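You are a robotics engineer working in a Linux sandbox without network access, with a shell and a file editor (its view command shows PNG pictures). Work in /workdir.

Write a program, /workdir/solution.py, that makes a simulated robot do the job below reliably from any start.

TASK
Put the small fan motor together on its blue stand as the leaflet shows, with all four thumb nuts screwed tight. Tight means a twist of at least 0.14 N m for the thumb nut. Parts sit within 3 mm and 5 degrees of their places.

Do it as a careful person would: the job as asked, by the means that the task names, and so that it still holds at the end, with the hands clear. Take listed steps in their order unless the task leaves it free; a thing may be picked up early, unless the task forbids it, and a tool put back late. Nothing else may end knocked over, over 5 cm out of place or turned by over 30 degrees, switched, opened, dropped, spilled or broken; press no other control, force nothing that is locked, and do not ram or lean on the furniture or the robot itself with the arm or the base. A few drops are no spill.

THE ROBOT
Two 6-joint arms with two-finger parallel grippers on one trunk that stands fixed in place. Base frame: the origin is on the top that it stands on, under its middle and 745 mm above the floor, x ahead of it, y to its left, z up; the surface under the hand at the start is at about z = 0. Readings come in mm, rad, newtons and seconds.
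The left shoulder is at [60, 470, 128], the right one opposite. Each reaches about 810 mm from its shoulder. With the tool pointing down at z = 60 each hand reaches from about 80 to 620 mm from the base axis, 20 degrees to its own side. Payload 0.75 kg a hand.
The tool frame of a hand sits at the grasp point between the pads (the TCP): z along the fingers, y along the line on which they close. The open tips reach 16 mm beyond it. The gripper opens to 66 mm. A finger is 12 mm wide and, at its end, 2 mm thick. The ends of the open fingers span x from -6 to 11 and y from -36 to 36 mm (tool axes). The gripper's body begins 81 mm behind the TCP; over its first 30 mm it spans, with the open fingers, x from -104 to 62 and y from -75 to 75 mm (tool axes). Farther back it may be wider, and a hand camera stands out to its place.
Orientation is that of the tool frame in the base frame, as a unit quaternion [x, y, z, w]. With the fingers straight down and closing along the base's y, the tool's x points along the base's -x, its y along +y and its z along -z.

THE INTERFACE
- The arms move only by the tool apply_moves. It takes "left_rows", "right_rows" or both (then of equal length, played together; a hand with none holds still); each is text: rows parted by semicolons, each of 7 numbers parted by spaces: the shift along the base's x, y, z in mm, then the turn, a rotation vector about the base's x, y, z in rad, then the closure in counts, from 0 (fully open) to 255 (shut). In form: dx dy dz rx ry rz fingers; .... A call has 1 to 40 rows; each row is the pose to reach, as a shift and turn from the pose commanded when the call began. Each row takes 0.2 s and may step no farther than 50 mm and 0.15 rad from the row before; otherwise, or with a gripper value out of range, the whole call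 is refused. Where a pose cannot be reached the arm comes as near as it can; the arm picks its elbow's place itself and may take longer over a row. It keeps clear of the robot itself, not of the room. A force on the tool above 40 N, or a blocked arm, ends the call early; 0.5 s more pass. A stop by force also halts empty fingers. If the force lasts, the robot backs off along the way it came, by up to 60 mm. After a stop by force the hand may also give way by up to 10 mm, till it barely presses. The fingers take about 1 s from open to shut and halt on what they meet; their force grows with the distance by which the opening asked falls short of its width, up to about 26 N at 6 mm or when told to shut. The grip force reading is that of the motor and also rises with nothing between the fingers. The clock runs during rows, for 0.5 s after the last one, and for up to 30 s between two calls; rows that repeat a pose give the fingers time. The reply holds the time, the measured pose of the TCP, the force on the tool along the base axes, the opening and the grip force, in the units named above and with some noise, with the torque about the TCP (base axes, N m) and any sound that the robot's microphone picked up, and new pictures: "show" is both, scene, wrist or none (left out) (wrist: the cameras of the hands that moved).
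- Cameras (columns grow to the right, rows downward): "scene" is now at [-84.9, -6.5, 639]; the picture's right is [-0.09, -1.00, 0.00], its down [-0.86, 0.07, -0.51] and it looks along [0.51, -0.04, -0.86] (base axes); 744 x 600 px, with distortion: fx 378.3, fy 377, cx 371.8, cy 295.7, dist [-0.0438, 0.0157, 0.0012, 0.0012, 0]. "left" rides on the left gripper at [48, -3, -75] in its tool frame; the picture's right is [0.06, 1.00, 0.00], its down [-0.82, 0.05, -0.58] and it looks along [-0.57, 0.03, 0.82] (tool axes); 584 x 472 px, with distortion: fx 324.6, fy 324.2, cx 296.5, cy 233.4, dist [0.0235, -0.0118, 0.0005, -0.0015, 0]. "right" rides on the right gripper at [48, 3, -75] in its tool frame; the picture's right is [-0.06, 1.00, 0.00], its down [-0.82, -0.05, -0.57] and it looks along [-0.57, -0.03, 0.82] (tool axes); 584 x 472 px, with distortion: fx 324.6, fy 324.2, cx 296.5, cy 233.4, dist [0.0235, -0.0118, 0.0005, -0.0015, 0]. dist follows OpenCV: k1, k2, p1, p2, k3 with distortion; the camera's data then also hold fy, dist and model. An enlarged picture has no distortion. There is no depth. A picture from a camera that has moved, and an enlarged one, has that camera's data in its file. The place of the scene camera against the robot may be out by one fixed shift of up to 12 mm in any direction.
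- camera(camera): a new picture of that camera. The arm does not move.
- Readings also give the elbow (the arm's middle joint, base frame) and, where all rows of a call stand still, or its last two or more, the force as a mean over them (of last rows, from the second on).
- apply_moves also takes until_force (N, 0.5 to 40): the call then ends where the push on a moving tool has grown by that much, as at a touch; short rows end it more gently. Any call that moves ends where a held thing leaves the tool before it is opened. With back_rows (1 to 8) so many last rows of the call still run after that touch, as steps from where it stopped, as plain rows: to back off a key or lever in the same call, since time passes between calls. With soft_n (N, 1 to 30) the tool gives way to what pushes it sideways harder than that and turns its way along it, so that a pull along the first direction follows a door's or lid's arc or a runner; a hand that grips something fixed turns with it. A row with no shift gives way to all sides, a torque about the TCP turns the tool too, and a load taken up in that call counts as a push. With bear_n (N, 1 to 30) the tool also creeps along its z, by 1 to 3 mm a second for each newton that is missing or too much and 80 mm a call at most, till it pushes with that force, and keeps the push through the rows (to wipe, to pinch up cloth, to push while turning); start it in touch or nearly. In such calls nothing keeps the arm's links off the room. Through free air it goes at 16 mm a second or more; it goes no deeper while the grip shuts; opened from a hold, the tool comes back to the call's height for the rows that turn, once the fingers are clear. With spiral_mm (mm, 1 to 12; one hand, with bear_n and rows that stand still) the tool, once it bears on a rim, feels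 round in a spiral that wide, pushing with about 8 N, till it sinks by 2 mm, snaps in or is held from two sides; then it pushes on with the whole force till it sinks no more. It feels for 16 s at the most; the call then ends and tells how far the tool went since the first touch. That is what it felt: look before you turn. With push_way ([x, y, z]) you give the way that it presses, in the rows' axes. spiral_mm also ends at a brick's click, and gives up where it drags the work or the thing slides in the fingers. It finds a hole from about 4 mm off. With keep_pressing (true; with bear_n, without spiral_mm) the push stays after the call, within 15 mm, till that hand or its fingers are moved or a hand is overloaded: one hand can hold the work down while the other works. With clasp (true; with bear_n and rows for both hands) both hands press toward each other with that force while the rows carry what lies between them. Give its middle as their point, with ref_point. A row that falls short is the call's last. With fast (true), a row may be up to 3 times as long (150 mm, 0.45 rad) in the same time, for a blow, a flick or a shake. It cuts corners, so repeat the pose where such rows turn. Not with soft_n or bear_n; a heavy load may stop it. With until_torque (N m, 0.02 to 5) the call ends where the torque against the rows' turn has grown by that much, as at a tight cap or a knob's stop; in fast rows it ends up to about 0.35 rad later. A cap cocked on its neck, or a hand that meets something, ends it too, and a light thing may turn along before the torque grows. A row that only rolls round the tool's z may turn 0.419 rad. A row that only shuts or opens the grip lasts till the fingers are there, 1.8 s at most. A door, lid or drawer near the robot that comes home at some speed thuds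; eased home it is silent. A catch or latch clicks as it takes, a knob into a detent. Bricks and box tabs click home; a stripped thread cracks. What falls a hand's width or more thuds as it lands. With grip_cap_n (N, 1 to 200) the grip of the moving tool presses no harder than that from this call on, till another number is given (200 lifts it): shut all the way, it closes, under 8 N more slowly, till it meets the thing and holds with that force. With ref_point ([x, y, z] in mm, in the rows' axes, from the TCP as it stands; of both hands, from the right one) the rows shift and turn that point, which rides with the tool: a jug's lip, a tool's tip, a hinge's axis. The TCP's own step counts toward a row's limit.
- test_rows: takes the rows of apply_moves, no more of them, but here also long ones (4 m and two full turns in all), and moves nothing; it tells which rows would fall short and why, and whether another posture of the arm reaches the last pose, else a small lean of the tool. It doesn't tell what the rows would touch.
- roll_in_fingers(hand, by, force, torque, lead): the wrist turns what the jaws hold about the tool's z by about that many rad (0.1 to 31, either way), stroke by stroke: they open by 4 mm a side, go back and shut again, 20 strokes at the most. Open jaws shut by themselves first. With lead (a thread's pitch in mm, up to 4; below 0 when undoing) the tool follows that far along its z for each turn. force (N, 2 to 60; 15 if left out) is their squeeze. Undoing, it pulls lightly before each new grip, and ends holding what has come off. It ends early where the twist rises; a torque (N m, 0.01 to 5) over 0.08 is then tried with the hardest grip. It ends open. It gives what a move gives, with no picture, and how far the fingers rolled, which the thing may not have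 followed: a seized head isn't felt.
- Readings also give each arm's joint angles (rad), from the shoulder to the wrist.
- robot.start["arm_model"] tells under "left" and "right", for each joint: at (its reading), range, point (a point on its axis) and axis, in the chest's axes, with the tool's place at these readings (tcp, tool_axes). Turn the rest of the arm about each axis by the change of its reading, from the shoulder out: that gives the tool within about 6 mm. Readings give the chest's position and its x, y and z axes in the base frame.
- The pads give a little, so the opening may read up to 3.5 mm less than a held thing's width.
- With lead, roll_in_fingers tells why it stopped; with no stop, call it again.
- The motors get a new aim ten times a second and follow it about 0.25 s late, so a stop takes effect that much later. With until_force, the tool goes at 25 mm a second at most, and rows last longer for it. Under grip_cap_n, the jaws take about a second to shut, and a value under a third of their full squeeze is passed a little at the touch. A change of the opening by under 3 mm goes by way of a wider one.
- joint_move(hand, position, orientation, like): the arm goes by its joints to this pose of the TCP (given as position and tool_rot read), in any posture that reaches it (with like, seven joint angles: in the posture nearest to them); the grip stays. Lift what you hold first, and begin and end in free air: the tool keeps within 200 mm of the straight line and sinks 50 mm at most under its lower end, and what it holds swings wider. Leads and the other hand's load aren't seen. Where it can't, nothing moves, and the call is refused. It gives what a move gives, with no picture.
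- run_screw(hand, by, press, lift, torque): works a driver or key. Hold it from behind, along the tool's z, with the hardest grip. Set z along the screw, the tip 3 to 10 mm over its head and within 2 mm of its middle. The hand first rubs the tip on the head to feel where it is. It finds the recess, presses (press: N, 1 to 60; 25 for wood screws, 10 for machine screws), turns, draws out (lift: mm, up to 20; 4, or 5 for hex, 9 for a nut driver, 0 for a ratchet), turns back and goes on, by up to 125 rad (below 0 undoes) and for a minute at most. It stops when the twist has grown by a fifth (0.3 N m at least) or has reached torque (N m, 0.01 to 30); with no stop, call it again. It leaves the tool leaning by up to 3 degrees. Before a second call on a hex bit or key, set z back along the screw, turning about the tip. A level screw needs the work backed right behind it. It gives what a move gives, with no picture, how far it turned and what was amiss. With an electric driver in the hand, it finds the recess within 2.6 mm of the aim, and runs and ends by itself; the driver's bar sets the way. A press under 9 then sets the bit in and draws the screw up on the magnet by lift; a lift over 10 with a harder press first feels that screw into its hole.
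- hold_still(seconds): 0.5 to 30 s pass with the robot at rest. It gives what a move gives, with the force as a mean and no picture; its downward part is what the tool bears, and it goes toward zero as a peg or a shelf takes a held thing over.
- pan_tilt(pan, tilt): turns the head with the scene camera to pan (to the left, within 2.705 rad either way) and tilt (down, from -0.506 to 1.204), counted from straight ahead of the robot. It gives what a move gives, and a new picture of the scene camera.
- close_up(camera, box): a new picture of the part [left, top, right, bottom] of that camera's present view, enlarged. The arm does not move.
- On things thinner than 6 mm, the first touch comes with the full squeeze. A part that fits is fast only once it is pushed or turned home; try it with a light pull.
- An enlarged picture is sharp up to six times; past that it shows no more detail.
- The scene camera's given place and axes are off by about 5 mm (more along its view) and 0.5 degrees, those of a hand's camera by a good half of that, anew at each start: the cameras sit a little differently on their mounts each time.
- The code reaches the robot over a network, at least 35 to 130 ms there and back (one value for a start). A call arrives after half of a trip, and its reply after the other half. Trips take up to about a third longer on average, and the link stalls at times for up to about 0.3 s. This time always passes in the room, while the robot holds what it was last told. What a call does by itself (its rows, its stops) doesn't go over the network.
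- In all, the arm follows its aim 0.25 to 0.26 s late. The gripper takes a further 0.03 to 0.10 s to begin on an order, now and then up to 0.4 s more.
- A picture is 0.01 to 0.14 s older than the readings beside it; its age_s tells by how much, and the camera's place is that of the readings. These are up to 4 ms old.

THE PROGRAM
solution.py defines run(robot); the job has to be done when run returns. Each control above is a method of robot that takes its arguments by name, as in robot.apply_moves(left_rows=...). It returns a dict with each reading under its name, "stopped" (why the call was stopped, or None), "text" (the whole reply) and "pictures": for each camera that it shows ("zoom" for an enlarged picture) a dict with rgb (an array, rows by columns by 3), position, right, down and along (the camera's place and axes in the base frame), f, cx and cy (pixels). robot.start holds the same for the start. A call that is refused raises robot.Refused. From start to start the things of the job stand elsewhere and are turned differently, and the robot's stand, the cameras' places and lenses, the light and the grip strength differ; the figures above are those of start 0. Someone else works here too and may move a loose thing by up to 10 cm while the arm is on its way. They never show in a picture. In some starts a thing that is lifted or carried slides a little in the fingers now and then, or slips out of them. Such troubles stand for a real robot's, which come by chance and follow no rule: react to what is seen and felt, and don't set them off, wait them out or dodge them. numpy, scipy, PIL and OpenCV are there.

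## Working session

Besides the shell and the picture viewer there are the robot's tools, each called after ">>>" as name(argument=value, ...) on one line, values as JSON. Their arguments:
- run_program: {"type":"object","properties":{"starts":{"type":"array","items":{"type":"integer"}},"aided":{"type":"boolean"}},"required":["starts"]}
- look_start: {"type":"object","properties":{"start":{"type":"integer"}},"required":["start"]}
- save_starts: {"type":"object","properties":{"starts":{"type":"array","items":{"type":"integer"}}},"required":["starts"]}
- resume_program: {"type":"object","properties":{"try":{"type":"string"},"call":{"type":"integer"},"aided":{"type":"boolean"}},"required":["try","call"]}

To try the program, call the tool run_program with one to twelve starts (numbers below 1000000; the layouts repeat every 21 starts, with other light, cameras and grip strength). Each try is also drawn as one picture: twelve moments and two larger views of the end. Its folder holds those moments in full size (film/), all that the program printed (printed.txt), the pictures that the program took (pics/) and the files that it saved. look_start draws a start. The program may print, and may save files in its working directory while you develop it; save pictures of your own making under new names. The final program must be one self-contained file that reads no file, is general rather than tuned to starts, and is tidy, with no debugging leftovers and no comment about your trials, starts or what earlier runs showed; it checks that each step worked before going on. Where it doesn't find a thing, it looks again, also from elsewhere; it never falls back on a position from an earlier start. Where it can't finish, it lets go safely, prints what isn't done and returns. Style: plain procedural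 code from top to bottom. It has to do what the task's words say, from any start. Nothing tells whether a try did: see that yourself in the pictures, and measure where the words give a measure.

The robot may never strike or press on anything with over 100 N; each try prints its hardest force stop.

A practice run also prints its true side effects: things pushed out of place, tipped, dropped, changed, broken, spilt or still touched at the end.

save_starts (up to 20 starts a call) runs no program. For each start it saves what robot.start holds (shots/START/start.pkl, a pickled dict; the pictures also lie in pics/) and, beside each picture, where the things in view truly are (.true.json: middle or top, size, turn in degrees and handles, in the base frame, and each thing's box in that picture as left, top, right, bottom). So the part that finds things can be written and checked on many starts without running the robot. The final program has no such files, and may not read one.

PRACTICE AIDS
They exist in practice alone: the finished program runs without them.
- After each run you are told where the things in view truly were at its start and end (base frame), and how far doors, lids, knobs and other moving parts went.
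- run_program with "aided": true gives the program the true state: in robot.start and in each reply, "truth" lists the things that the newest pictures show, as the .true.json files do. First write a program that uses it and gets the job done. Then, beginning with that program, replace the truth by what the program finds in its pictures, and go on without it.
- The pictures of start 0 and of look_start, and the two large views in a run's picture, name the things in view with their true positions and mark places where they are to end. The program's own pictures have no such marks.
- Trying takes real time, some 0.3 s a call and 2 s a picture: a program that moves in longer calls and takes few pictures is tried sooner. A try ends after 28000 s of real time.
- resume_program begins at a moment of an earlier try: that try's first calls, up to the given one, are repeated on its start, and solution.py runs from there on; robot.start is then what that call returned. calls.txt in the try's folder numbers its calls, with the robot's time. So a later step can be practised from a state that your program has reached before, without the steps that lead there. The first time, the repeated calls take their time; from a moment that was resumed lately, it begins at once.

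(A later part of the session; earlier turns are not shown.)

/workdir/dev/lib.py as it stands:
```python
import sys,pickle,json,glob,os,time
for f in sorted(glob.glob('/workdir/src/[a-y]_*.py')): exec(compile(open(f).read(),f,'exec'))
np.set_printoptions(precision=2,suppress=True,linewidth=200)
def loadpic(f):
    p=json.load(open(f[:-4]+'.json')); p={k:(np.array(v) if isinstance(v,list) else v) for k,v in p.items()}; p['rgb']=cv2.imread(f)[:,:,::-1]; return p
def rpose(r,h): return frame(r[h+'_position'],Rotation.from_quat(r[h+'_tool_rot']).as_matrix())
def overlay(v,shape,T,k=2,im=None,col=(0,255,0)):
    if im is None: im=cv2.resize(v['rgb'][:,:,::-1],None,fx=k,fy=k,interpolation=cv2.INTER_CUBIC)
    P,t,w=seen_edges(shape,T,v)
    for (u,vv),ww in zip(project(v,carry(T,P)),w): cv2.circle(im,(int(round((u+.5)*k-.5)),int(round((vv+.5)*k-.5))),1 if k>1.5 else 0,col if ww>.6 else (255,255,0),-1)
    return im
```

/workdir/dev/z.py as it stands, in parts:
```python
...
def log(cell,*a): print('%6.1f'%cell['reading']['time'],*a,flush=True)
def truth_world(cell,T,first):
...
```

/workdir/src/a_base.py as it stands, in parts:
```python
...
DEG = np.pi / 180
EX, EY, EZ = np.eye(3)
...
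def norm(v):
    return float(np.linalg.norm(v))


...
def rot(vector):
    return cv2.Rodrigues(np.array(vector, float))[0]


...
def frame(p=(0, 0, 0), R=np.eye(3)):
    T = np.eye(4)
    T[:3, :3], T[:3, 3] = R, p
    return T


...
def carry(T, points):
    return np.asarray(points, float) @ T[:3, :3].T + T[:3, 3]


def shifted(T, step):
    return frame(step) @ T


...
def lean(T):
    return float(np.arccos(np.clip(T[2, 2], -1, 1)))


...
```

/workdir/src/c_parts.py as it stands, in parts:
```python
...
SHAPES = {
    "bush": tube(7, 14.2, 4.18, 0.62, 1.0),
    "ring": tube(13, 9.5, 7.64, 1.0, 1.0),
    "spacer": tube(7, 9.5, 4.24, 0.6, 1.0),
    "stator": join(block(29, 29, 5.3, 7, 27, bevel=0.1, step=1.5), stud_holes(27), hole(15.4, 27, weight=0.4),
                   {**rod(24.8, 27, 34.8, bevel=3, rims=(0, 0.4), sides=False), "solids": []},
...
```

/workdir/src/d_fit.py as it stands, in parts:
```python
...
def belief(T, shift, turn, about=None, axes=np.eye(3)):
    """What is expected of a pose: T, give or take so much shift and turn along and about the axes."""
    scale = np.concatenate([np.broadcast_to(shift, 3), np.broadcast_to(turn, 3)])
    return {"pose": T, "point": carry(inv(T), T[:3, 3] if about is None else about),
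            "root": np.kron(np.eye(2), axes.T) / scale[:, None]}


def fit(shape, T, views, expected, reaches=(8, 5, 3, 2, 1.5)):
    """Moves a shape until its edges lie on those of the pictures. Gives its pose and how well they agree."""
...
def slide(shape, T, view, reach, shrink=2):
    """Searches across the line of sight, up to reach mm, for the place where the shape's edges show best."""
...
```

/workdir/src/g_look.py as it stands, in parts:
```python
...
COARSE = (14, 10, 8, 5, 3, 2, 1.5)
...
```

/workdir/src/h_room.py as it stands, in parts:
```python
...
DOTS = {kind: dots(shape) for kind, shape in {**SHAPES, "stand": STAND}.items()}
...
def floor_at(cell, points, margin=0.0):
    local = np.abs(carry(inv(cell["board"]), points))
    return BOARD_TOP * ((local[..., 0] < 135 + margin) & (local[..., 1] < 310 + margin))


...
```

View /workdir/view/m.jpg

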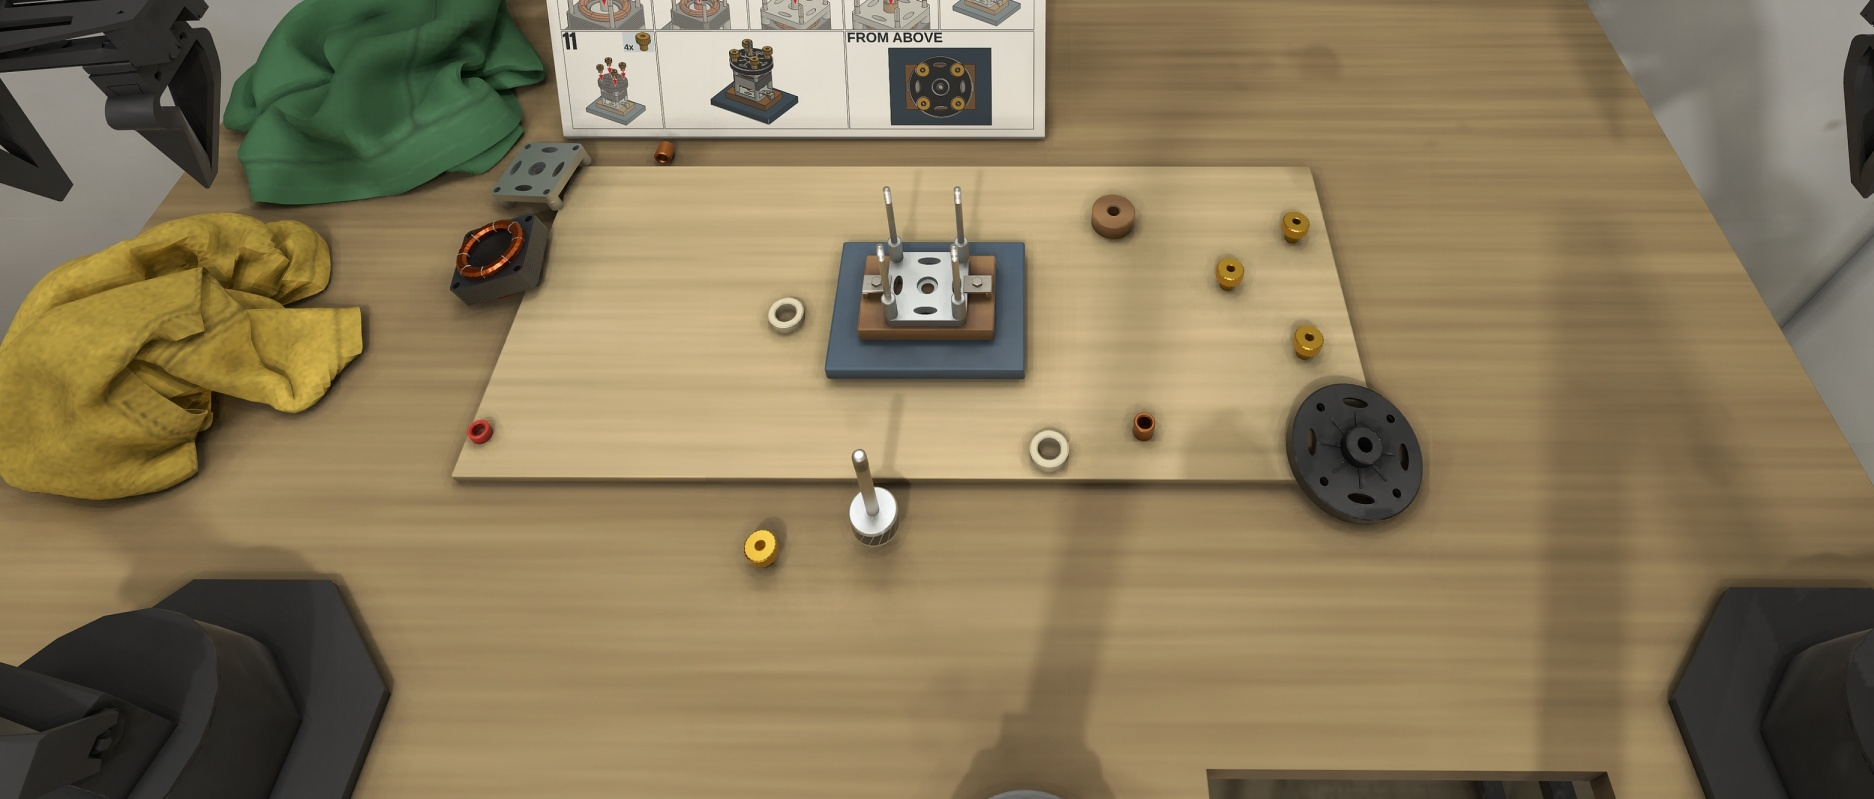

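>>> run_program(starts=[7,8,9,16,18,19,15], aided=true)

```text
start 7: the program ran to its end; ended at 84 s after 77 calls; force stops 0; side effects: none; picture: runs/021_start7/film.png
truly, at the start (base frame, mm): bronze bush middle [177.0, 214.0, 7.0], turned 26.0 degrees; felt oil ring middle [248.0, 140.0, 14.0], turned -74.0 degrees; bronze bush middle [386.0, 411.0, 7.0], turned 135.0 degrees; felt oil ring middle [180.0, 170.0, 5.0], turned 110.0 degrees; copper wound stator middle [549.0, 288.0, 17.0], turned 135.0 degrees; rotor middle [181.0, -83.0, 59.0], turned -174.0 degrees; shaft spacer middle [264.0, 39.0, 14.0], turned -37.0 degrees; end bell middle [396.0, 318.0, 14.0], turned 10.0 degrees; round vented cover middle [406.0, -243.0, 22.0], turned -22.0 degrees; thumb nut middle [216.0, -115.0, 9.0], turned 107.0 degrees; thumb nut middle [170.0, -231.0, 11.0], turned -26.0 degrees; thumb nut middle [246.0, -221.0, 20.0], turned 81.0 degrees; thumb nut middle [321.0, -265.0, 20.0], turned 104.0 degrees; motor stand middle [353.0, 20.0, 68.0], turned -90.0 degrees; motor parts board middle [363.0, 20.0, 13.0], turned -90.0 degrees; motor leaflet middle [616.0, 0.0, 133.0], turned -89.0 degrees
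truly, at the end (base frame, mm): bronze bush middle [177.0, 214.0, 7.0], turned 26.0 degrees; felt oil ring middle [248.0, 140.0, 14.0], turned -74.0 degrees; bronze bush middle [386.0, 411.0, 7.0], turned 135.0 degrees; felt oil ring middle [180.0, 170.0, 5.0], turned 110.0 degrees; copper wound stator middle [549.0, 288.0, 17.0], turned 135.0 degrees; rotor middle [181.0, -83.0, 59.0], turned -174.0 degrees; shaft spacer middle [264.0, 39.0, 14.0], turned -37.0 degrees; end bell middle [396.0, 318.0, 14.0], turned 10.0 degrees; round vented cover middle [406.0, -243.0, 22.0], turned -22.0 degrees; thumb nut middle [216.0, -115.0, 9.0], turned 107.0 degrees; thumb nut middle [170.0, -231.0, 11.0], turned -26.0 degrees; thumb nut middle [246.0, -221.0, 20.0], turned 81.0 degrees; thumb nut middle [321.0, -265.0, 20.0], turned 104.0 degrees; yellow t-shirt middle [311.0, 558.0, 32.0], its own corners (two of the hem, then the upper outer ends) [[290.0, 615.0, 1.0], [337.0, 565.0, 1.0], [301.0, 452.0, 4.0], [275.0, 530.0, 1.0]], the middle of its top edge [278.0, 543.0, 59.0], 18% lying open; motor stand middle [353.0, 20.0, 68.0], turned -90.0 degrees; motor parts board middle [363.0, 20.0, 13.0], turned -90.0 degrees

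start 8: the program ran to its end; ended at 85 s after 77 calls; force stops 0; side effects: none; picture: runs/021_start8/film.png
truly, at the start (base frame, mm): bronze bush middle [176.0, 260.0, 7.0], turned 180.0 degrees; felt oil ring middle [432.0, 281.0, 14.0], turned 107.0 degrees; bronze bush middle [178.0, 153.0, 7.0], turned -42.0 degrees; felt oil ring middle [242.0, -21.0, 14.0], turned 35.0 degrees; copper wound stator middle [216.0, 89.0, 23.0], turned 113.0 degrees; rotor middle [469.0, 20.0, 68.0], turned 72.0 degrees; shaft spacer middle [550.0, 336.0, 5.0], turned -99.0 degrees; end bell middle [409.0, 416.0, 9.0], turned -167.0 degrees; round vented cover middle [259.0, -180.0, 22.0], turned 179.0 degrees; thumb nut middle [466.0, 128.0, 20.0], turned -126.0 degrees; thumb nut middle [316.0, 129.0, 20.0], turned -99.0 degrees; thumb nut middle [347.0, -94.0, 20.0], turned 39.0 degrees; thumb nut middle [149.0, 1.0, 11.0], turned 69.0 degrees; motor stand middle [353.0, 20.0, 68.0], turned -90.0 degrees; motor parts board middle [363.0, 20.0, 13.0], turned -90.0 degrees; yellow t-shirt middle [311.0, 558.0, 32.0], its own corners (two of the hem, then the upper outer ends) [[290.0, 615.0, 1.0], [337.0, 565.0, 1.0], [301.0, 452.0, 4.0], [275.0, 530.0, 1.0]], the middle of its top edge [278.0, 543.0, 59.0], 18% lying open
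truly, at the end (base frame, mm): bronze bush middle [176.0, 260.0, 7.0], turned 180.0 degrees; felt oil ring middle [432.0, 281.0, 14.0], turned 107.0 degrees; bronze bush middle [178.0, 153.0, 7.0], turned -42.0 degrees; felt oil ring middle [242.0, -21.0, 14.0], turned 35.0 degrees; copper wound stator middle [216.0, 89.0, 23.0], turned 113.0 degrees; rotor middle [469.0, 20.0, 68.0], turned 72.0 degrees; shaft spacer middle [550.0, 336.0, 5.0], turned -99.0 degrees; end bell middle [409.0, 416.0, 9.0], turned -167.0 degrees; round vented cover middle [259.0, -180.0, 22.0], turned 179.0 degrees; thumb nut middle [466.0, 128.0, 20.0], turned -126.0 degrees; thumb nut middle [316.0, 129.0, 20.0], turned -99.0 degrees; thumb nut middle [347.0, -94.0, 20.0], turned 39.0 degrees; thumb nut middle [149.0, 1.0, 11.0], turned 69.0 degrees; motor stand middle [353.0, 20.0, 68.0], turned -90.0 degrees; motor parts board middle [363.0, 20.0, 13.0], turned -90.0 degrees; yellow t-shirt middle [311.0, 558.0, 32.0], its own corners (two of the hem, then the upper outer ends) [[290.0, 615.0, 1.0], [337.0, 565.0, 1.0], [301.0, 452.0, 4.0], [275.0, 530.0, 1.0]], the middle of its top edge [278.0, 543.0, 59.0], 18% lying open

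start 9: the program ran to its end; ended at 82 s after 77 calls; force stops 0; side effects: none; picture: runs/021_start9/film.png
truly, at the start (base frame, mm): bronze bush middle [189.0, -109.0, 7.0], turned 70.0 degrees; felt oil ring middle [183.0, 217.0, 5.0], turned 48.0 degrees; bronze bush middle [352.0, -87.0, 16.0], turned -126.0 degrees; felt oil ring middle [224.0, 104.0, 11.0], turned -77.0 degrees; copper wound stator middle [464.0, 144.0, 26.0], turned 107.0 degrees; rotor middle [471.0, -254.0, 59.0], turned -94.0 degrees; shaft spacer middle [454.0, 303.0, 14.0], turned 78.0 degrees; end bell middle [254.0, 345.0, 18.0], turned -50.0 degrees; round vented cover middle [440.0, -137.0, 22.0], turned 96.0 degrees; thumb nut middle [484.0, -63.0, 20.0], turned -4.0 degrees; thumb nut middle [235.0, -9.0, 20.0], turned 167.0 degrees; thumb nut middle [127.0, -25.0, 11.0], turned -71.0 degrees; thumb nut middle [335.0, -261.0, 11.0], turned -70.0 degrees; motor stand middle [353.0, 70.0, 68.0], turned -90.0 degrees; motor parts board middle [363.0, 70.0, 13.0], turned -90.0 degrees; motor leaflet middle [622.0, 44.0, 133.0], turned -90.0 degrees
truly, at the end (base frame, mm): bronze bush middle [189.0, -109.0, 7.0], turned 70.0 degrees; felt oil ring middle [183.0, 217.0, 5.0], turned 48.0 degrees; bronze bush middle [352.0, -87.0, 16.0], turned -126.0 degrees; felt oil ring middle [224.0, 104.0, 11.0], turned -77.0 degrees; copper wound stator middle [464.0, 144.0, 26.0], turned 107.0 degrees; rotor middle [471.0, -254.0, 59.0], turned -94.0 degrees; shaft spacer middle [454.0, 303.0, 14.0], turned 78.0 degrees; end bell middle [254.0, 345.0, 18.0], turned -50.0 degrees; round vented cover middle [440.0, -137.0, 22.0], turned 96.0 degrees; thumb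 nut middle [484.0, -63.0, 20.0], turned -4.0 degrees; thumb nut middle [235.0, -9.0, 20.0], turned 167.0 degrees; thumb nut middle [127.0, -25.0, 11.0], turned -71.0 degrees; thumb nut middle [335.0, -261.0, 11.0], turned -70.0 degrees; yellow t-shirt middle [311.0, 608.0, 32.0], its own corners (two of the hem, then the upper outer ends) [[290.0, 665.0, 1.0], [337.0, 615.0, 1.0], [301.0, 502.0, 4.0], [275.0, 580.0, 1.0]], the middle of its top edge [278.0, 593.0, 59.0], 18% lying open; motor stand middle [353.0, 70.0, 68.0], turned -90.0 degrees; motor parts board middle [363.0, 70.0, 13.0], turned -90.0 degrees

start 16: the program ran to its end; ended at 85 s after 77 calls; force stops 0; side effects: none; picture: runs/021_start16/film.png
truly, at the start (base frame, mm): bronze bush middle [263.0, 396.0, 7.0], turned -180.0 degrees; felt oil ring middle [329.0, 186.0, 14.0], turned -161.0 degrees; bronze bush middle [145.0, 111.0, 7.0], turned -67.0 degrees; felt oil ring middle [305.0, 351.0, 14.0], turned 52.0 degrees; copper wound stator middle [536.0, 352.0, 17.0], turned 39.0 degrees; rotor middle [403.0, 60.0, 68.0], turned -28.0 degrees; shaft spacer middle [326.0, 302.0, 14.0], turned -147.0 degrees; end bell middle [195.0, 303.0, 18.0], turned 65.0 degrees; round vented cover middle [319.0, -266.0, 18.0], turned 16.0 degrees; thumb nut middle [122.0, 147.0, 9.0], turned -39.0 degrees; thumb nut middle [425.0, -57.0, 20.0], turned 130.0 degrees; thumb nut middle [214.0, 74.0, 20.0], turned 19.0 degrees; thumb nut middle [224.0, -151.0, 20.0], turned 1.0 degrees; motor stand middle [303.0, 70.0, 68.0], turned -90.0 degrees; motor parts board middle [313.0, 70.0, 13.0], turned -90.0 degrees; yellow t-shirt middle [261.0, 608.0, 32.0], its own corners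 (two of the hem, then the upper outer ends) [[240.0, 665.0, 1.0], [287.0, 615.0, 1.0], [251.0, 502.0, 4.0], [225.0, 580.0, 1.0]], the middle of its top edge [228.0, 593.0, 59.0], 18% lying open
truly, at the end (base frame, mm): bronze bush middle [263.0, 396.0, 7.0], turned -180.0 degrees; felt oil ring middle [329.0, 186.0, 14.0], turned -161.0 degrees; bronze bush middle [145.0, 111.0, 7.0], turned -67.0 degrees; felt oil ring middle [305.0, 351.0, 14.0], turned 52.0 degrees; copper wound stator middle [536.0, 352.0, 17.0], turned 39.0 degrees; rotor middle [403.0, 60.0, 68.0], turned -28.0 degrees; shaft spacer middle [326.0, 302.0, 14.0], turned -147.0 degrees; end bell middle [195.0, 303.0, 18.0], turned 65.0 degrees; round vented cover middle [319.0, -266.0, 18.0], turned 16.0 degrees; thumb nut middle [122.0, 147.0, 9.0], turned -39.0 degrees; thumb nut middle [425.0, -57.0, 20.0], turned 130.0 degrees; thumb nut middle [214.0, 74.0, 20.0], turned 19.0 degrees; thumb nut middle [224.0, -151.0, 20.0], turned 1.0 degrees; motor stand middle [303.0, 70.0, 68.0], turned -90.0 degrees; motor parts board middle [313.0, 70.0, 13.0], turned -90.0 degrees; yellow t-shirt middle [261.0, 608.0, 32.0], its own corners (two of the hem, then the upper outer ends) [[240.0, 665.0, 1.0], [287.0, 615.0, 1.0], [251.0, 502.0, 4.0], [225.0, 580.0, 1.0]], the middle of its top edge [228.0, 593.0, 59.0], 18% lying open

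start 18: the program ran to its end; ended at 86 s after 77 calls; force stops 0; side effects: none; picture: runs/021_start18/film.png
truly, at the start (base frame, mm): bronze bush middle [188.0, -233.0, 7.0], turned 47.0 degrees; felt oil ring middle [422.0, 337.0, 10.0], turned 107.0 degrees; bronze bush middle [389.0, 287.0, 16.0], turned 85.0 degrees; felt oil ring middle [591.0, 251.0, 5.0], turned -5.0 degrees; copper wound stator middle [201.0, 33.0, 18.0], turned -44.0 degrees; rotor middle [506.0, -271.0, 59.0], turned 54.0 degrees; shaft spacer middle [238.0, 292.0, 14.0], turned -117.0 degrees; end bell middle [267.0, 227.0, 18.0], turned -40.0 degrees; round vented cover middle [332.0, -162.0, 22.0], turned -130.0 degrees; thumb nut middle [400.0, -328.0, 11.0], turned 142.0 degrees; thumb nut middle [426.0, -76.0, 20.0], turned 95.0 degrees; thumb nut middle [394.0, 154.0, 20.0], turned 48.0 degrees; thumb nut middle [437.0, -148.0, 20.0], turned 178.0 degrees; motor stand middle [353.0, 20.0, 68.0], turned -90.0 degrees; motor parts board middle [363.0, 20.0, 13.0], turned -90.0 degrees; motor leaflet middle [622.0, 3.0, 133.0], turned -92.0 degrees
truly, at the end (base frame, mm): bronze bush middle [188.0, -233.0, 7.0], turned 47.0 degrees; felt oil ring middle [422.0, 337.0, 10.0], turned 107.0 degrees; bronze bush middle [389.0, 287.0, 16.0], turned 85.0 degrees; felt oil ring middle [591.0, 251.0, 5.0], turned -5.0 degrees; copper wound stator middle [201.0, 33.0, 18.0], turned -44.0 degrees; rotor middle [506.0, -271.0, 59.0], turned 54.0 degrees; shaft spacer middle [238.0, 292.0, 14.0], turned -117.0 degrees; end bell middle [267.0, 227.0, 18.0], turned -40.0 degrees; round vented cover middle [332.0, -162.0, 22.0], turned -130.0 degrees;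 thumb nut middle [400.0, -328.0, 11.0], turned 142.0 degrees; thumb nut middle [426.0, -76.0, 20.0], turned 95.0 degrees; thumb nut middle [394.0, 154.0, 20.0], turned 48.0 degrees; thumb nut middle [437.0, -148.0, 20.0], turned 178.0 degrees; motor stand middle [353.0, 20.0, 68.0], turned -90.0 degrees; motor parts board middle [363.0, 20.0, 13.0], turned -90.0 degrees; motor leaflet middle [622.0, 3.0, 133.0], turned -92.0 degrees

start 19: the program ran to its end; ended at 90 s after 77 calls; force stops 0; side effects: none; picture: runs/021_start19/film.png
truly, at the start (base frame, mm): bronze bush middle [434.0, 236.0, 16.0], turned -167.0 degrees; felt oil ring middle [356.0, 245.0, 14.0], turned -114.0 degrees; bronze bush middle [368.0, -28.0, 16.0], turned 175.0 degrees; felt oil ring middle [237.0, 386.0, 10.0], turned 29.0 degrees; copper wound stator middle [546.0, 346.0, 17.0], turned 99.0 degrees; rotor middle [431.0, -129.0, 68.0], turned 75.0 degrees; shaft spacer middle [220.0, 189.0, 8.0], turned 125.0 degrees; end bell middle [260.0, 286.0, 18.0], turned -127.0 degrees; round vented cover middle [396.0, -257.0, 18.0], turned -108.0 degrees; thumb nut middle [544.0, -232.0, 11.0], turned -24.0 degrees; thumb nut middle [195.0, 30.0, 11.0], turned -136.0 degrees; thumb nut middle [269.0, -218.0, 20.0], turned -57.0 degrees; thumb nut middle [244.0, 96.0, 20.0], turned -27.0 degrees; motor stand middle [353.0, 70.0, 68.0], turned -90.0 degrees; motor parts board middle [363.0, 70.0, 13.0], turned -90.0 degrees; motor leaflet middle [611.0, 76.0, 133.0], turned -90.0 degrees
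truly, at the end (base frame, mm): bronze bush middle [434.0, 236.0, 16.0], turned -167.0 degrees; felt oil ring middle [356.0, 245.0, 14.0], turned -114.0 degrees; bronze bush middle [368.0, -28.0, 16.0], turned 175.0 degrees; felt oil ring middle [237.0, 386.0, 10.0], turned 29.0 degrees; copper wound stator middle [546.0, 346.0, 17.0], turned 99.0 degrees; rotor middle [431.0, -129.0, 68.0], turned 75.0 degrees; shaft spacer middle [220.0, 189.0, 8.0], turned 125.0 degrees; end bell middle [260.0, 286.0, 18.0], turned -127.0 degrees; round vented cover middle [396.0, -257.0, 18.0], turned -108.0 degrees; thumb nut middle [544.0, -232.0, 11.0], turned -24.0 degrees; thumb nut middle [195.0, 30.0, 11.0], turned -136.0 degrees; thumb nut middle [269.0, -218.0, 20.0], turned -57.0 degrees; thumb nut middle [244.0, 96.0, 20.0], turned -27.0 degrees; yellow t-shirt middle [311.0, 608.0, 32.0], its own corners (two of the hem, then the upper outer ends) [[290.0, 665.0, 1.0], [337.0, 615.0, 1.0], [301.0, 502.0, 4.0], [275.0, 580.0, 1.0]], the middle of its top edge [278.0, 593.0, 59.0], 18% lying open; motor stand middle [353.0, 70.0, 68.0], turned -90.0 degrees; motor parts board middle [363.0, 70.0, 13.0], turned -90.0 degrees

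start 15: the program ran to its end; ended at 94 s after 77 calls; force stops 0; side effects: none; picture: runs/021_start15/film.png
truly, at the start (base frame, mm): bronze bush middle [144.0, 236.0, 7.0], turned 153.0 degrees; felt oil ring middle [312.0, 169.0, 14.0], turned -16.0 degrees; bronze bush middle [193.0, 107.0, 16.0], turned 175.0 degrees; felt oil ring middle [413.0, 278.0, 14.0], turned 177.0 degrees; copper wound stator middle [225.0, 200.0, 26.0], turned -101.0 degrees; rotor middle [141.0, -150.0, 59.0], turned -3.0 degrees; shaft spacer middle [203.0, 427.0, 5.0], turned -132.0 degrees; end bell middle [381.0, 371.0, 18.0], turned -25.0 degrees; round vented cover middle [303.0, -153.0, 22.0], turned -86.0 degrees; thumb nut middle [266.0, -237.0, 20.0], turned 159.0 degrees; thumb nut middle [212.0, 42.0, 20.0], turned -113.0 degrees; thumb nut middle [95.0, -30.0, 11.0], turned -11.0 degrees; thumb nut middle [280.0, -57.0, 20.0], turned -173.0 degrees; motor stand middle [303.0, 70.0, 68.0], turned -90.0 degrees; motor leaflet middle [572.0, 151.0, 133.0], turned -89.0 degrees; motor parts board middle [313.0, 70.0, 13.0], turned -90.0 degrees
truly, at the end (base frame, mm): bronze bush middle [144.0, 236.0, 7.0], turned 153.0 degrees; felt oil ring middle [312.0, 169.0, 14.0], turned -16.0 degrees; bronze bush middle [193.0, 107.0, 16.0], turned 175.0 degrees; felt oil ring middle [413.0, 278.0, 14.0], turned 177.0 degrees; copper wound stator middle [225.0, 200.0, 26.0], turned -101.0 degrees; rotor middle [141.0, -150.0, 59.0], turned -3.0 degrees; shaft spacer middle [203.0, 427.0, 5.0], turned -132.0 degrees; end bell middle [381.0, 371.0, 18.0], turned -25.0 degrees; round vented cover middle [303.0, -153.0, 22.0], turned -86.0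 degrees; thumb nut middle [266.0, -237.0, 20.0], turned 159.0 degrees; thumb nut middle [212.0, 42.0, 20.0], turned -113.0 degrees; thumb nut middle [95.0, -30.0, 11.0], turned -11.0 degrees; thumb nut middle [280.0, -57.0, 20.0], turned -173.0 degrees; motor stand middle [303.0, 70.0, 68.0], turned -90.0 degrees; motor parts board middle [313.0, 70.0, 13.0], turned -90.0 degrees; yellow t-shirt middle [261.0, 608.0, 32.0], its own corners (two of the hem, then the upper outer ends) [[240.0, 665.0, 1.0], [287.0, 615.0, 1.0], [251.0, 502.0, 4.0], [225.0, 580.0, 1.0]], the middle of its top edge [228.0, 593.0, 59.0], 18% lying open
```

```bash
cd /workdir; grep -h -E "real|can't|free way" runs/021*/printed.txt
```

```text
  93.2 real 111.97574591636658 cpu 7.442362185
  84.6 real 107.69289445877075 cpu 7.398356294
  85.9 real 109.18817353248596 cpu 7.313122209
  89.2 real 108.30571174621582 cpu 6.975259848
  83.9 real 104.50000667572021 cpu 7.479470675
  84.4 real 105.66462421417236 cpu 7.504968646
  81.9 real 102.04411816596985 cpu 7.330060483
```

```bash
cd /workdir; python3 - <<'E'
import pickle,cv2,glob,numpy as np
out=[]
for f in sorted(glob.glob('/workdir/runs/02[01]*/mosaic.pkl')):
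    M,T=pickle.load(open(f,'rb'));im=cv2.resize(M['rgb'],None,fx=.5,fy=.5,interpolation=cv2.INTER_AREA)
    L=np.log(cv2.GaussianBlur(im.astype(np.float32),(0,0),1)+8);C=np.dstack([L[...,0]-L[...,1],L[...,1]-L[...,2],L[...,1]])
    h,w=im.shape[:2];wood=np.median(C[h//4:,w//4:3*w//4].reshape(-1,3),0);D=C-wood
    mad=np.percentile(np.abs(D[h//4:,w//4:3*w//4].reshape(-1,3)),80,axis=0)
    print(f.split('/')[3],wood.round(2),mad.round(3))
    vis=np.dstack([128+D[...,0]*900,128+D[...,2]*40,128-D[...,1]*500]).clip(0,255).astype(np.uint8)
    out.append(np.hstack([cv2.resize(im,(900,390),interpolation=cv2.INTER_AREA),cv2.resize(vis,(900,390),interpolation=cv2.INTER_AREA)]))
cv2.imwrite('/workdir/view/m.jpg',np.vstack([out[i] for i in (2,3,4,6)])[:,:,::-1])
E
```

```text
020_start1 [0.14 0.31 5.  ] [0.024 0.035 0.244]
021_start15 [0.13 0.33 5.11] [0.026 0.036 0.234]
021_start16 [0.12 0.33 5.13] [0.033 0.026 0.223]
021_start18 [0.13 0.3  5.16] [0.035 0.029 0.247]
021_start19 [0.12 0.31 5.09] [0.025 0.035 0.25 ]
021_start7 [0.16 0.31 5.04] [0.024 0.037 0.254]
021_start8 [0.16 0.35 4.94] [0.027 0.028 0.25 ]
021_start9 [0.16 0.33 4.84] [0.029 0.027 0.254]
```

View /workdir/view/m.jpg

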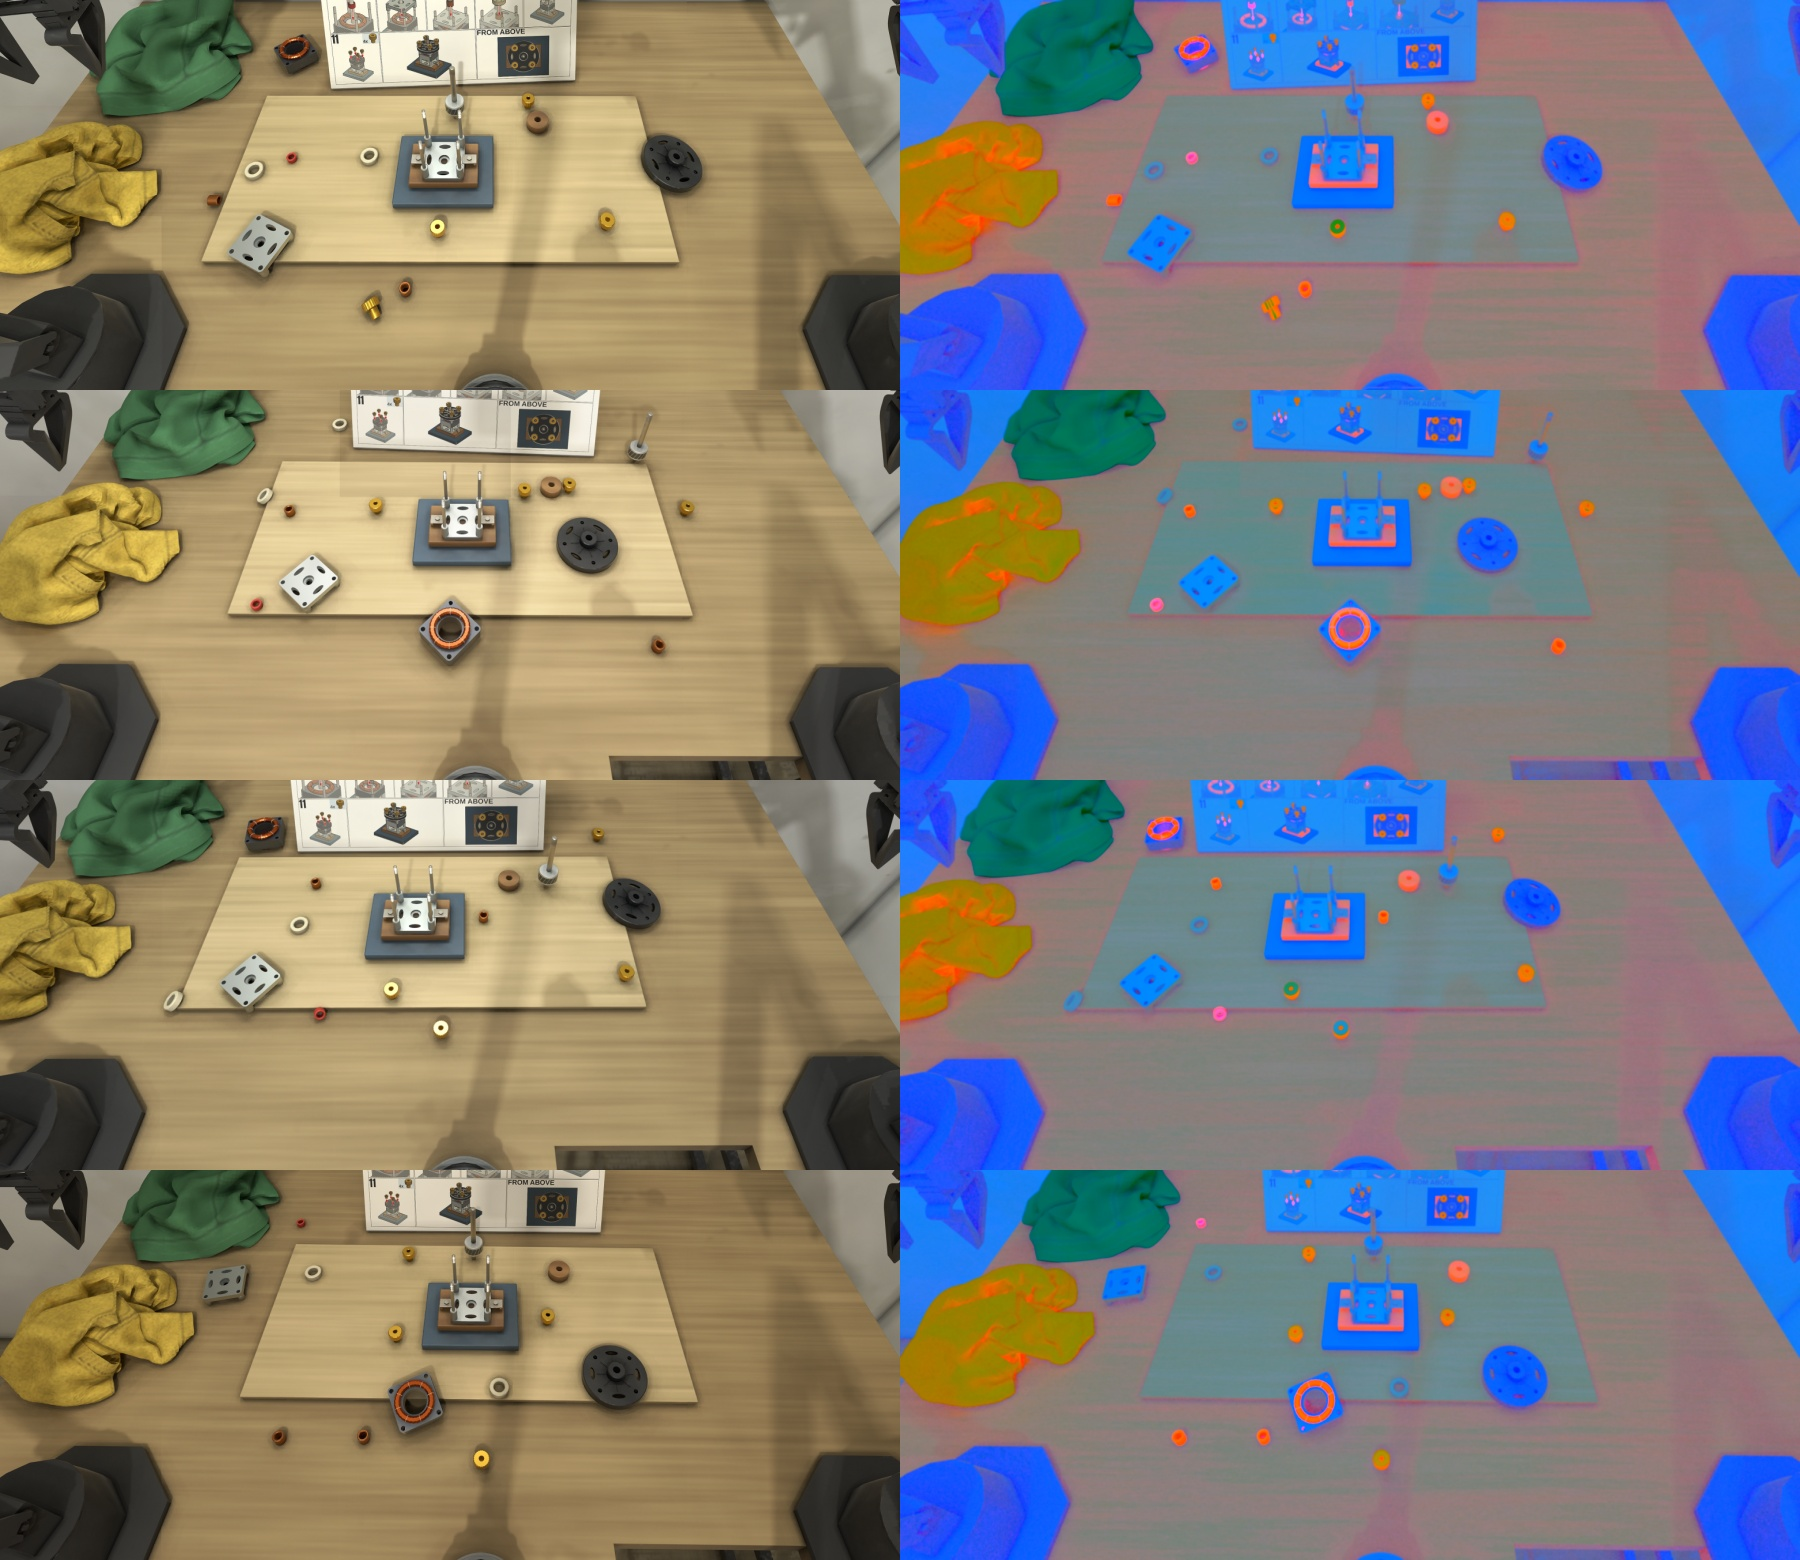

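```bash
cd /workdir && cat > src/j_know.py <<'E'
# ---------------------------------------------------------------- recognising a loose part

# The other leans, in degrees, at which a part can come to rest, and how many headings to try for each.
RESTS = {"bush": ((45, 8), (90, 16)), "ring": ((38, 8), (90, 12)), "spacer": ((50, 8), (90, 12)),
         "nut": ((73, 16), (180, 1)), "rotor": ((97, 40),), "stator": ((14, 4),), "bell": ((11, 4), (180, 1)),
         "cover": ((10, 4),), "holder": ()}


def middle_of(kind):
    return DOTS[kind][:, 2].max() / 2 * EZ


def laid(cell, kind, R, view, point):
    """The pose with the given axes that rests on the floor, with its middle on the line of sight to a point."""
    eye, T = view["pose"][:3, 3], frame(point - R @ middle_of(kind), R)
    for _ in range(2):
        P = carry(T, DOTS[kind])
        T = shifted(T, (point - eye) * (floor_at(cell, P, -2) - P[:, 2]).max() / (point - eye)[2])
    return T


def tidied(kind, T):
    """The same pose in its plainest form: level if nearly so, and a round part's x in the plane of its lean."""
    middle, R = carry(T, middle_of(kind)), T[:3, :3]
    if kind in ("bush", "ring", "spacer", "stator") and R[2, 2] < 0:
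        R = R @ rot(np.pi * EX)
    if kind not in ("stator", "bell", "cover"):
        angle = lean(R) * (lean(R) > (3 if kind == "rotor" else 14) * DEG)
        R = rot(np.arctan2(R[1, 2], R[0, 2]) * (angle > 0) * EZ) @ rot(angle * EY)
    return frame(middle - R @ middle_of(kind), R)


def recognise(cell, kind, view, point, doubt, enough=0.75):
    """Finds how a part lies near a point, trying it upright first. Gives its pose and the agreement."""
    scale = view["f"] / norm(point - view["pose"][:3, 3])
    shrink = int(np.clip(scale * np.ptp(DOTS[kind], axis=0).mean() / 28, 1, 8))
    reaches = [reach for reach in COARSE if reach <= 2 + 3 * shrink]
    spins = np.arange(6 if kind in ("stator", "bell", "cover") else 1) * 15 * DEG
    best = (frame(point), 0.0)
    for rests in (((0, 1),), RESTS[kind]):
        guesses = [slide(SHAPES[kind], laid(cell, kind, rot(way * EZ) @ rot(angle * DEG * EY) @ rot(spin * EZ), view, point),
                         view, doubt, shrink)
                   for angle, count in rests for way in np.arange(count) * 2 * np.pi / count for spin in spins
                   if angle != 90 or way < np.pi]
        for T, _ in sorted(guesses, key=lambda guess: -guess[1])[:4]:
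            T = laid(cell, kind, T[:3, :3], view, carry(T, middle_of(kind)))
            expected = belief(T, (5, 5, view.get("height doubt", 3)), 0.2, carry(T, middle_of(kind)))
            best = max(best, fit(SHAPES[kind], T, [view], expected, reaches), key=lambda found: found[1])
        if best[1] > enough:
            break
    return tidied(kind, best[0]), best[1]


E
cat > dev/rec_test.py <<'E'
exec(open('/workdir/dev/lib.py').read());exec(open('/workdir/dev/z.py').read())
res={};ims=[]
for d in sorted(glob.glob('/workdir/runs/02[01]*')):
    M,T0=pickle.load(open(d+'/mosaic.pkl','rb'));cell={};truth_world(cell,T0,True)
    for th,r,v,T in pickle.load(open(d+'/views.pkl','rb')):
        if r==300: continue
        k=th['kind'];v['image']=cv2.GaussianBlur(v['rgb'].astype(np.float32),(0,0),.8);p=carry(th['pose'],middle_of(k));t0=time.time()
        P,a=recognise(cell,k,v,p,20);e=carry(P,middle_of(k))-p;dl=(lean(P)-lean(th['pose']))/DEG
        res.setdefault(k,[]).append([a,*e,dl,time.time()-t0])
        if a<.62 or abs(dl)>5 or abs(e[2])>4:
            print(d[-7:],k,p,'%.2f'%a,e,'lean %.0f'%(lean(P)/DEG),'true %.0f'%(lean(th['pose'])/DEG));ims.append(cv2.resize(overlay(v,SHAPES[k],P,1.6),(438,356),interpolation=cv2.INTER_AREA))
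for k,r in res.items():
    r=np.array(r);print(k,len(r),'agree %.2f %.2f'%(r[:,0].min(),r[:,0].mean()),'mean',r[:,1:5].mean(0),'sd',r[:,1:5].std(0),'t %.2f'%r[:,5].mean())
ims=ims[:12];ims+=[ims[0]*0]*(-len(ims)%4);cv2.imwrite('/workdir/view/m.jpg',np.vstack([np.hstack(ims[i:i+4]) for i in range(0,len(ims),4)]))
E
python3 dev/rec_test.py
```

```text
_start1 nut [179. 164.  11.] 0.57 [0.8 0.  0. ] lean 0 true 0
_start1 holder [438. -55.  17.] 0.33 [  3.9 -13.1   2.3] lean 21 true 0
start15 nut [212.  42.  20.] 0.56 [-0.7 -0.   1.6] lean 0 true 0
start15 holder [388. -55.  17.] 0.36 [  3.8 -12.1   1.3] lean 22 true 0
start15 nut [ 95. -30.  11.] 0.60 [ 0.4 -1.9 -0.1] lean 0 true 0
start16 nut [122. 147.   9.] 0.62 [0.1 3.  2.9] lean 72 true 72
start16 holder [388. -55.  17.] 0.28 [ -1.2 -17.    2.2] lean 0 true 0
start16 nut [ 224. -151.   20.] 0.61 [-0.3 -1.1  0.7] lean 0 true 0
start18 ring [591. 251.   5.] 0.61 [ 0.6 -0.1 -5.1] lean 0 true 0
start18 holder [ 438. -105.   17.] 0.38 [  5.2 -10.9  -1.9] lean 20 true 0
start18 nut [ 400. -328.   11.] 0.53 [ 0.7 -0.1  0.3] lean 0 true 0
start18 nut [ 437. -148.   20.] 0.51 [ 0.8  0.3 -0.3] lean 0 true 0
start19 holder [438. -55.  17.] 0.29 [ -2.3 -15.8   1. ] lean 0 true 0
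start19 nut [ 544. -232.   11.] 0.61 [-1.5 -0.9 -0.2] lean 0 true 0
start19 nut [ 269. -218.   20.] 0.56 [-0.5 -0.  -0.4] lean 0 true 0
_start7 holder [ 438. -105.   17.] 0.38 [  4.5 -11.7  -2.1] lean 19 true 0
_start7 nut [ 216. -115.    9.] 0.56 [-0.  -2.3  3.4] lean 75 true 74
_start7 nut [ 170. -231.   11.] 0.57 [-0.  -0.1 -0.9] lean 0 true 0
_start7 nut [ 246. -221.   20.] 0.56 [ 0.3 -0.1 -1. ] lean 0 true 0
_start8 nut [149.   1.  11.] 0.60 [ 0.3  1.1 -0.3] lean 0 true 0
_start8 holder [ 438. -105.   17.] 0.37 [  5.2 -11.1  -1.6] lean 19 true 0
_start9 holder [438. -55.  17.] 0.32 [  3.9 -13.    2.2] lean 20 true 0
_start9 nut [484. -63.  20.] 0.61 [-0.1 -0.2  0.8] lean 0 true 0
_start9 nut [127. -25.  11.] 0.60 [ 0.1 -2.   1.1] lean 0 true 0
_start9 nut [ 335. -261.   11.] 0.55 [ 0.7  0.5 -0.2] lean 0 true 0
bush 16 agree 0.67 0.78 mean [-0.2  0.1  1.5 -0. ] sd [1.1 1.2 1.2 0.1] t 0.11
ring 16 agree 0.61 0.76 mean [ 0.1 -0.  -0.6 -0.1] sd [1.4 0.6 1.7 0.3] t 0.17
stator 8 agree 0.79 0.84 mean [ 0.6 -0.3  0.7  0.2] sd [0.7 0.5 0.8 0.3] t 0.33
rotor 8 agree 0.67 0.71 mean [ 0.9 -0.3 -2.   0. ] sd [1.1 1.1 0.6 0. ] t 0.36
spacer 8 agree 0.78 0.84 mean [ 0.6  0.  -1.   0. ] sd [1.6 0.5 0.6 0. ] t 0.07
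bell 8 agree 0.87 0.90 mean [ 0.2  0.2 -0.   0.2] sd [1.  0.5 0.6 0.2] t 0.22
nut 32 agree 0.51 0.62 mean [-0.1 -0.1  0.7  0. ] sd [0.6 1.1 1.  0.2] t 0.23
holder 8 agree 0.28 0.34 mean [  2.9 -13.1   0.4  15.2] sd [2.7 2.1 1.8 8.8] t 0.03
cover 8 agree 0.79 0.81 mean [ 0.3 -0.   0.3  0.1] sd [0.7 0.3 0.4 0.2] t 0.19
```

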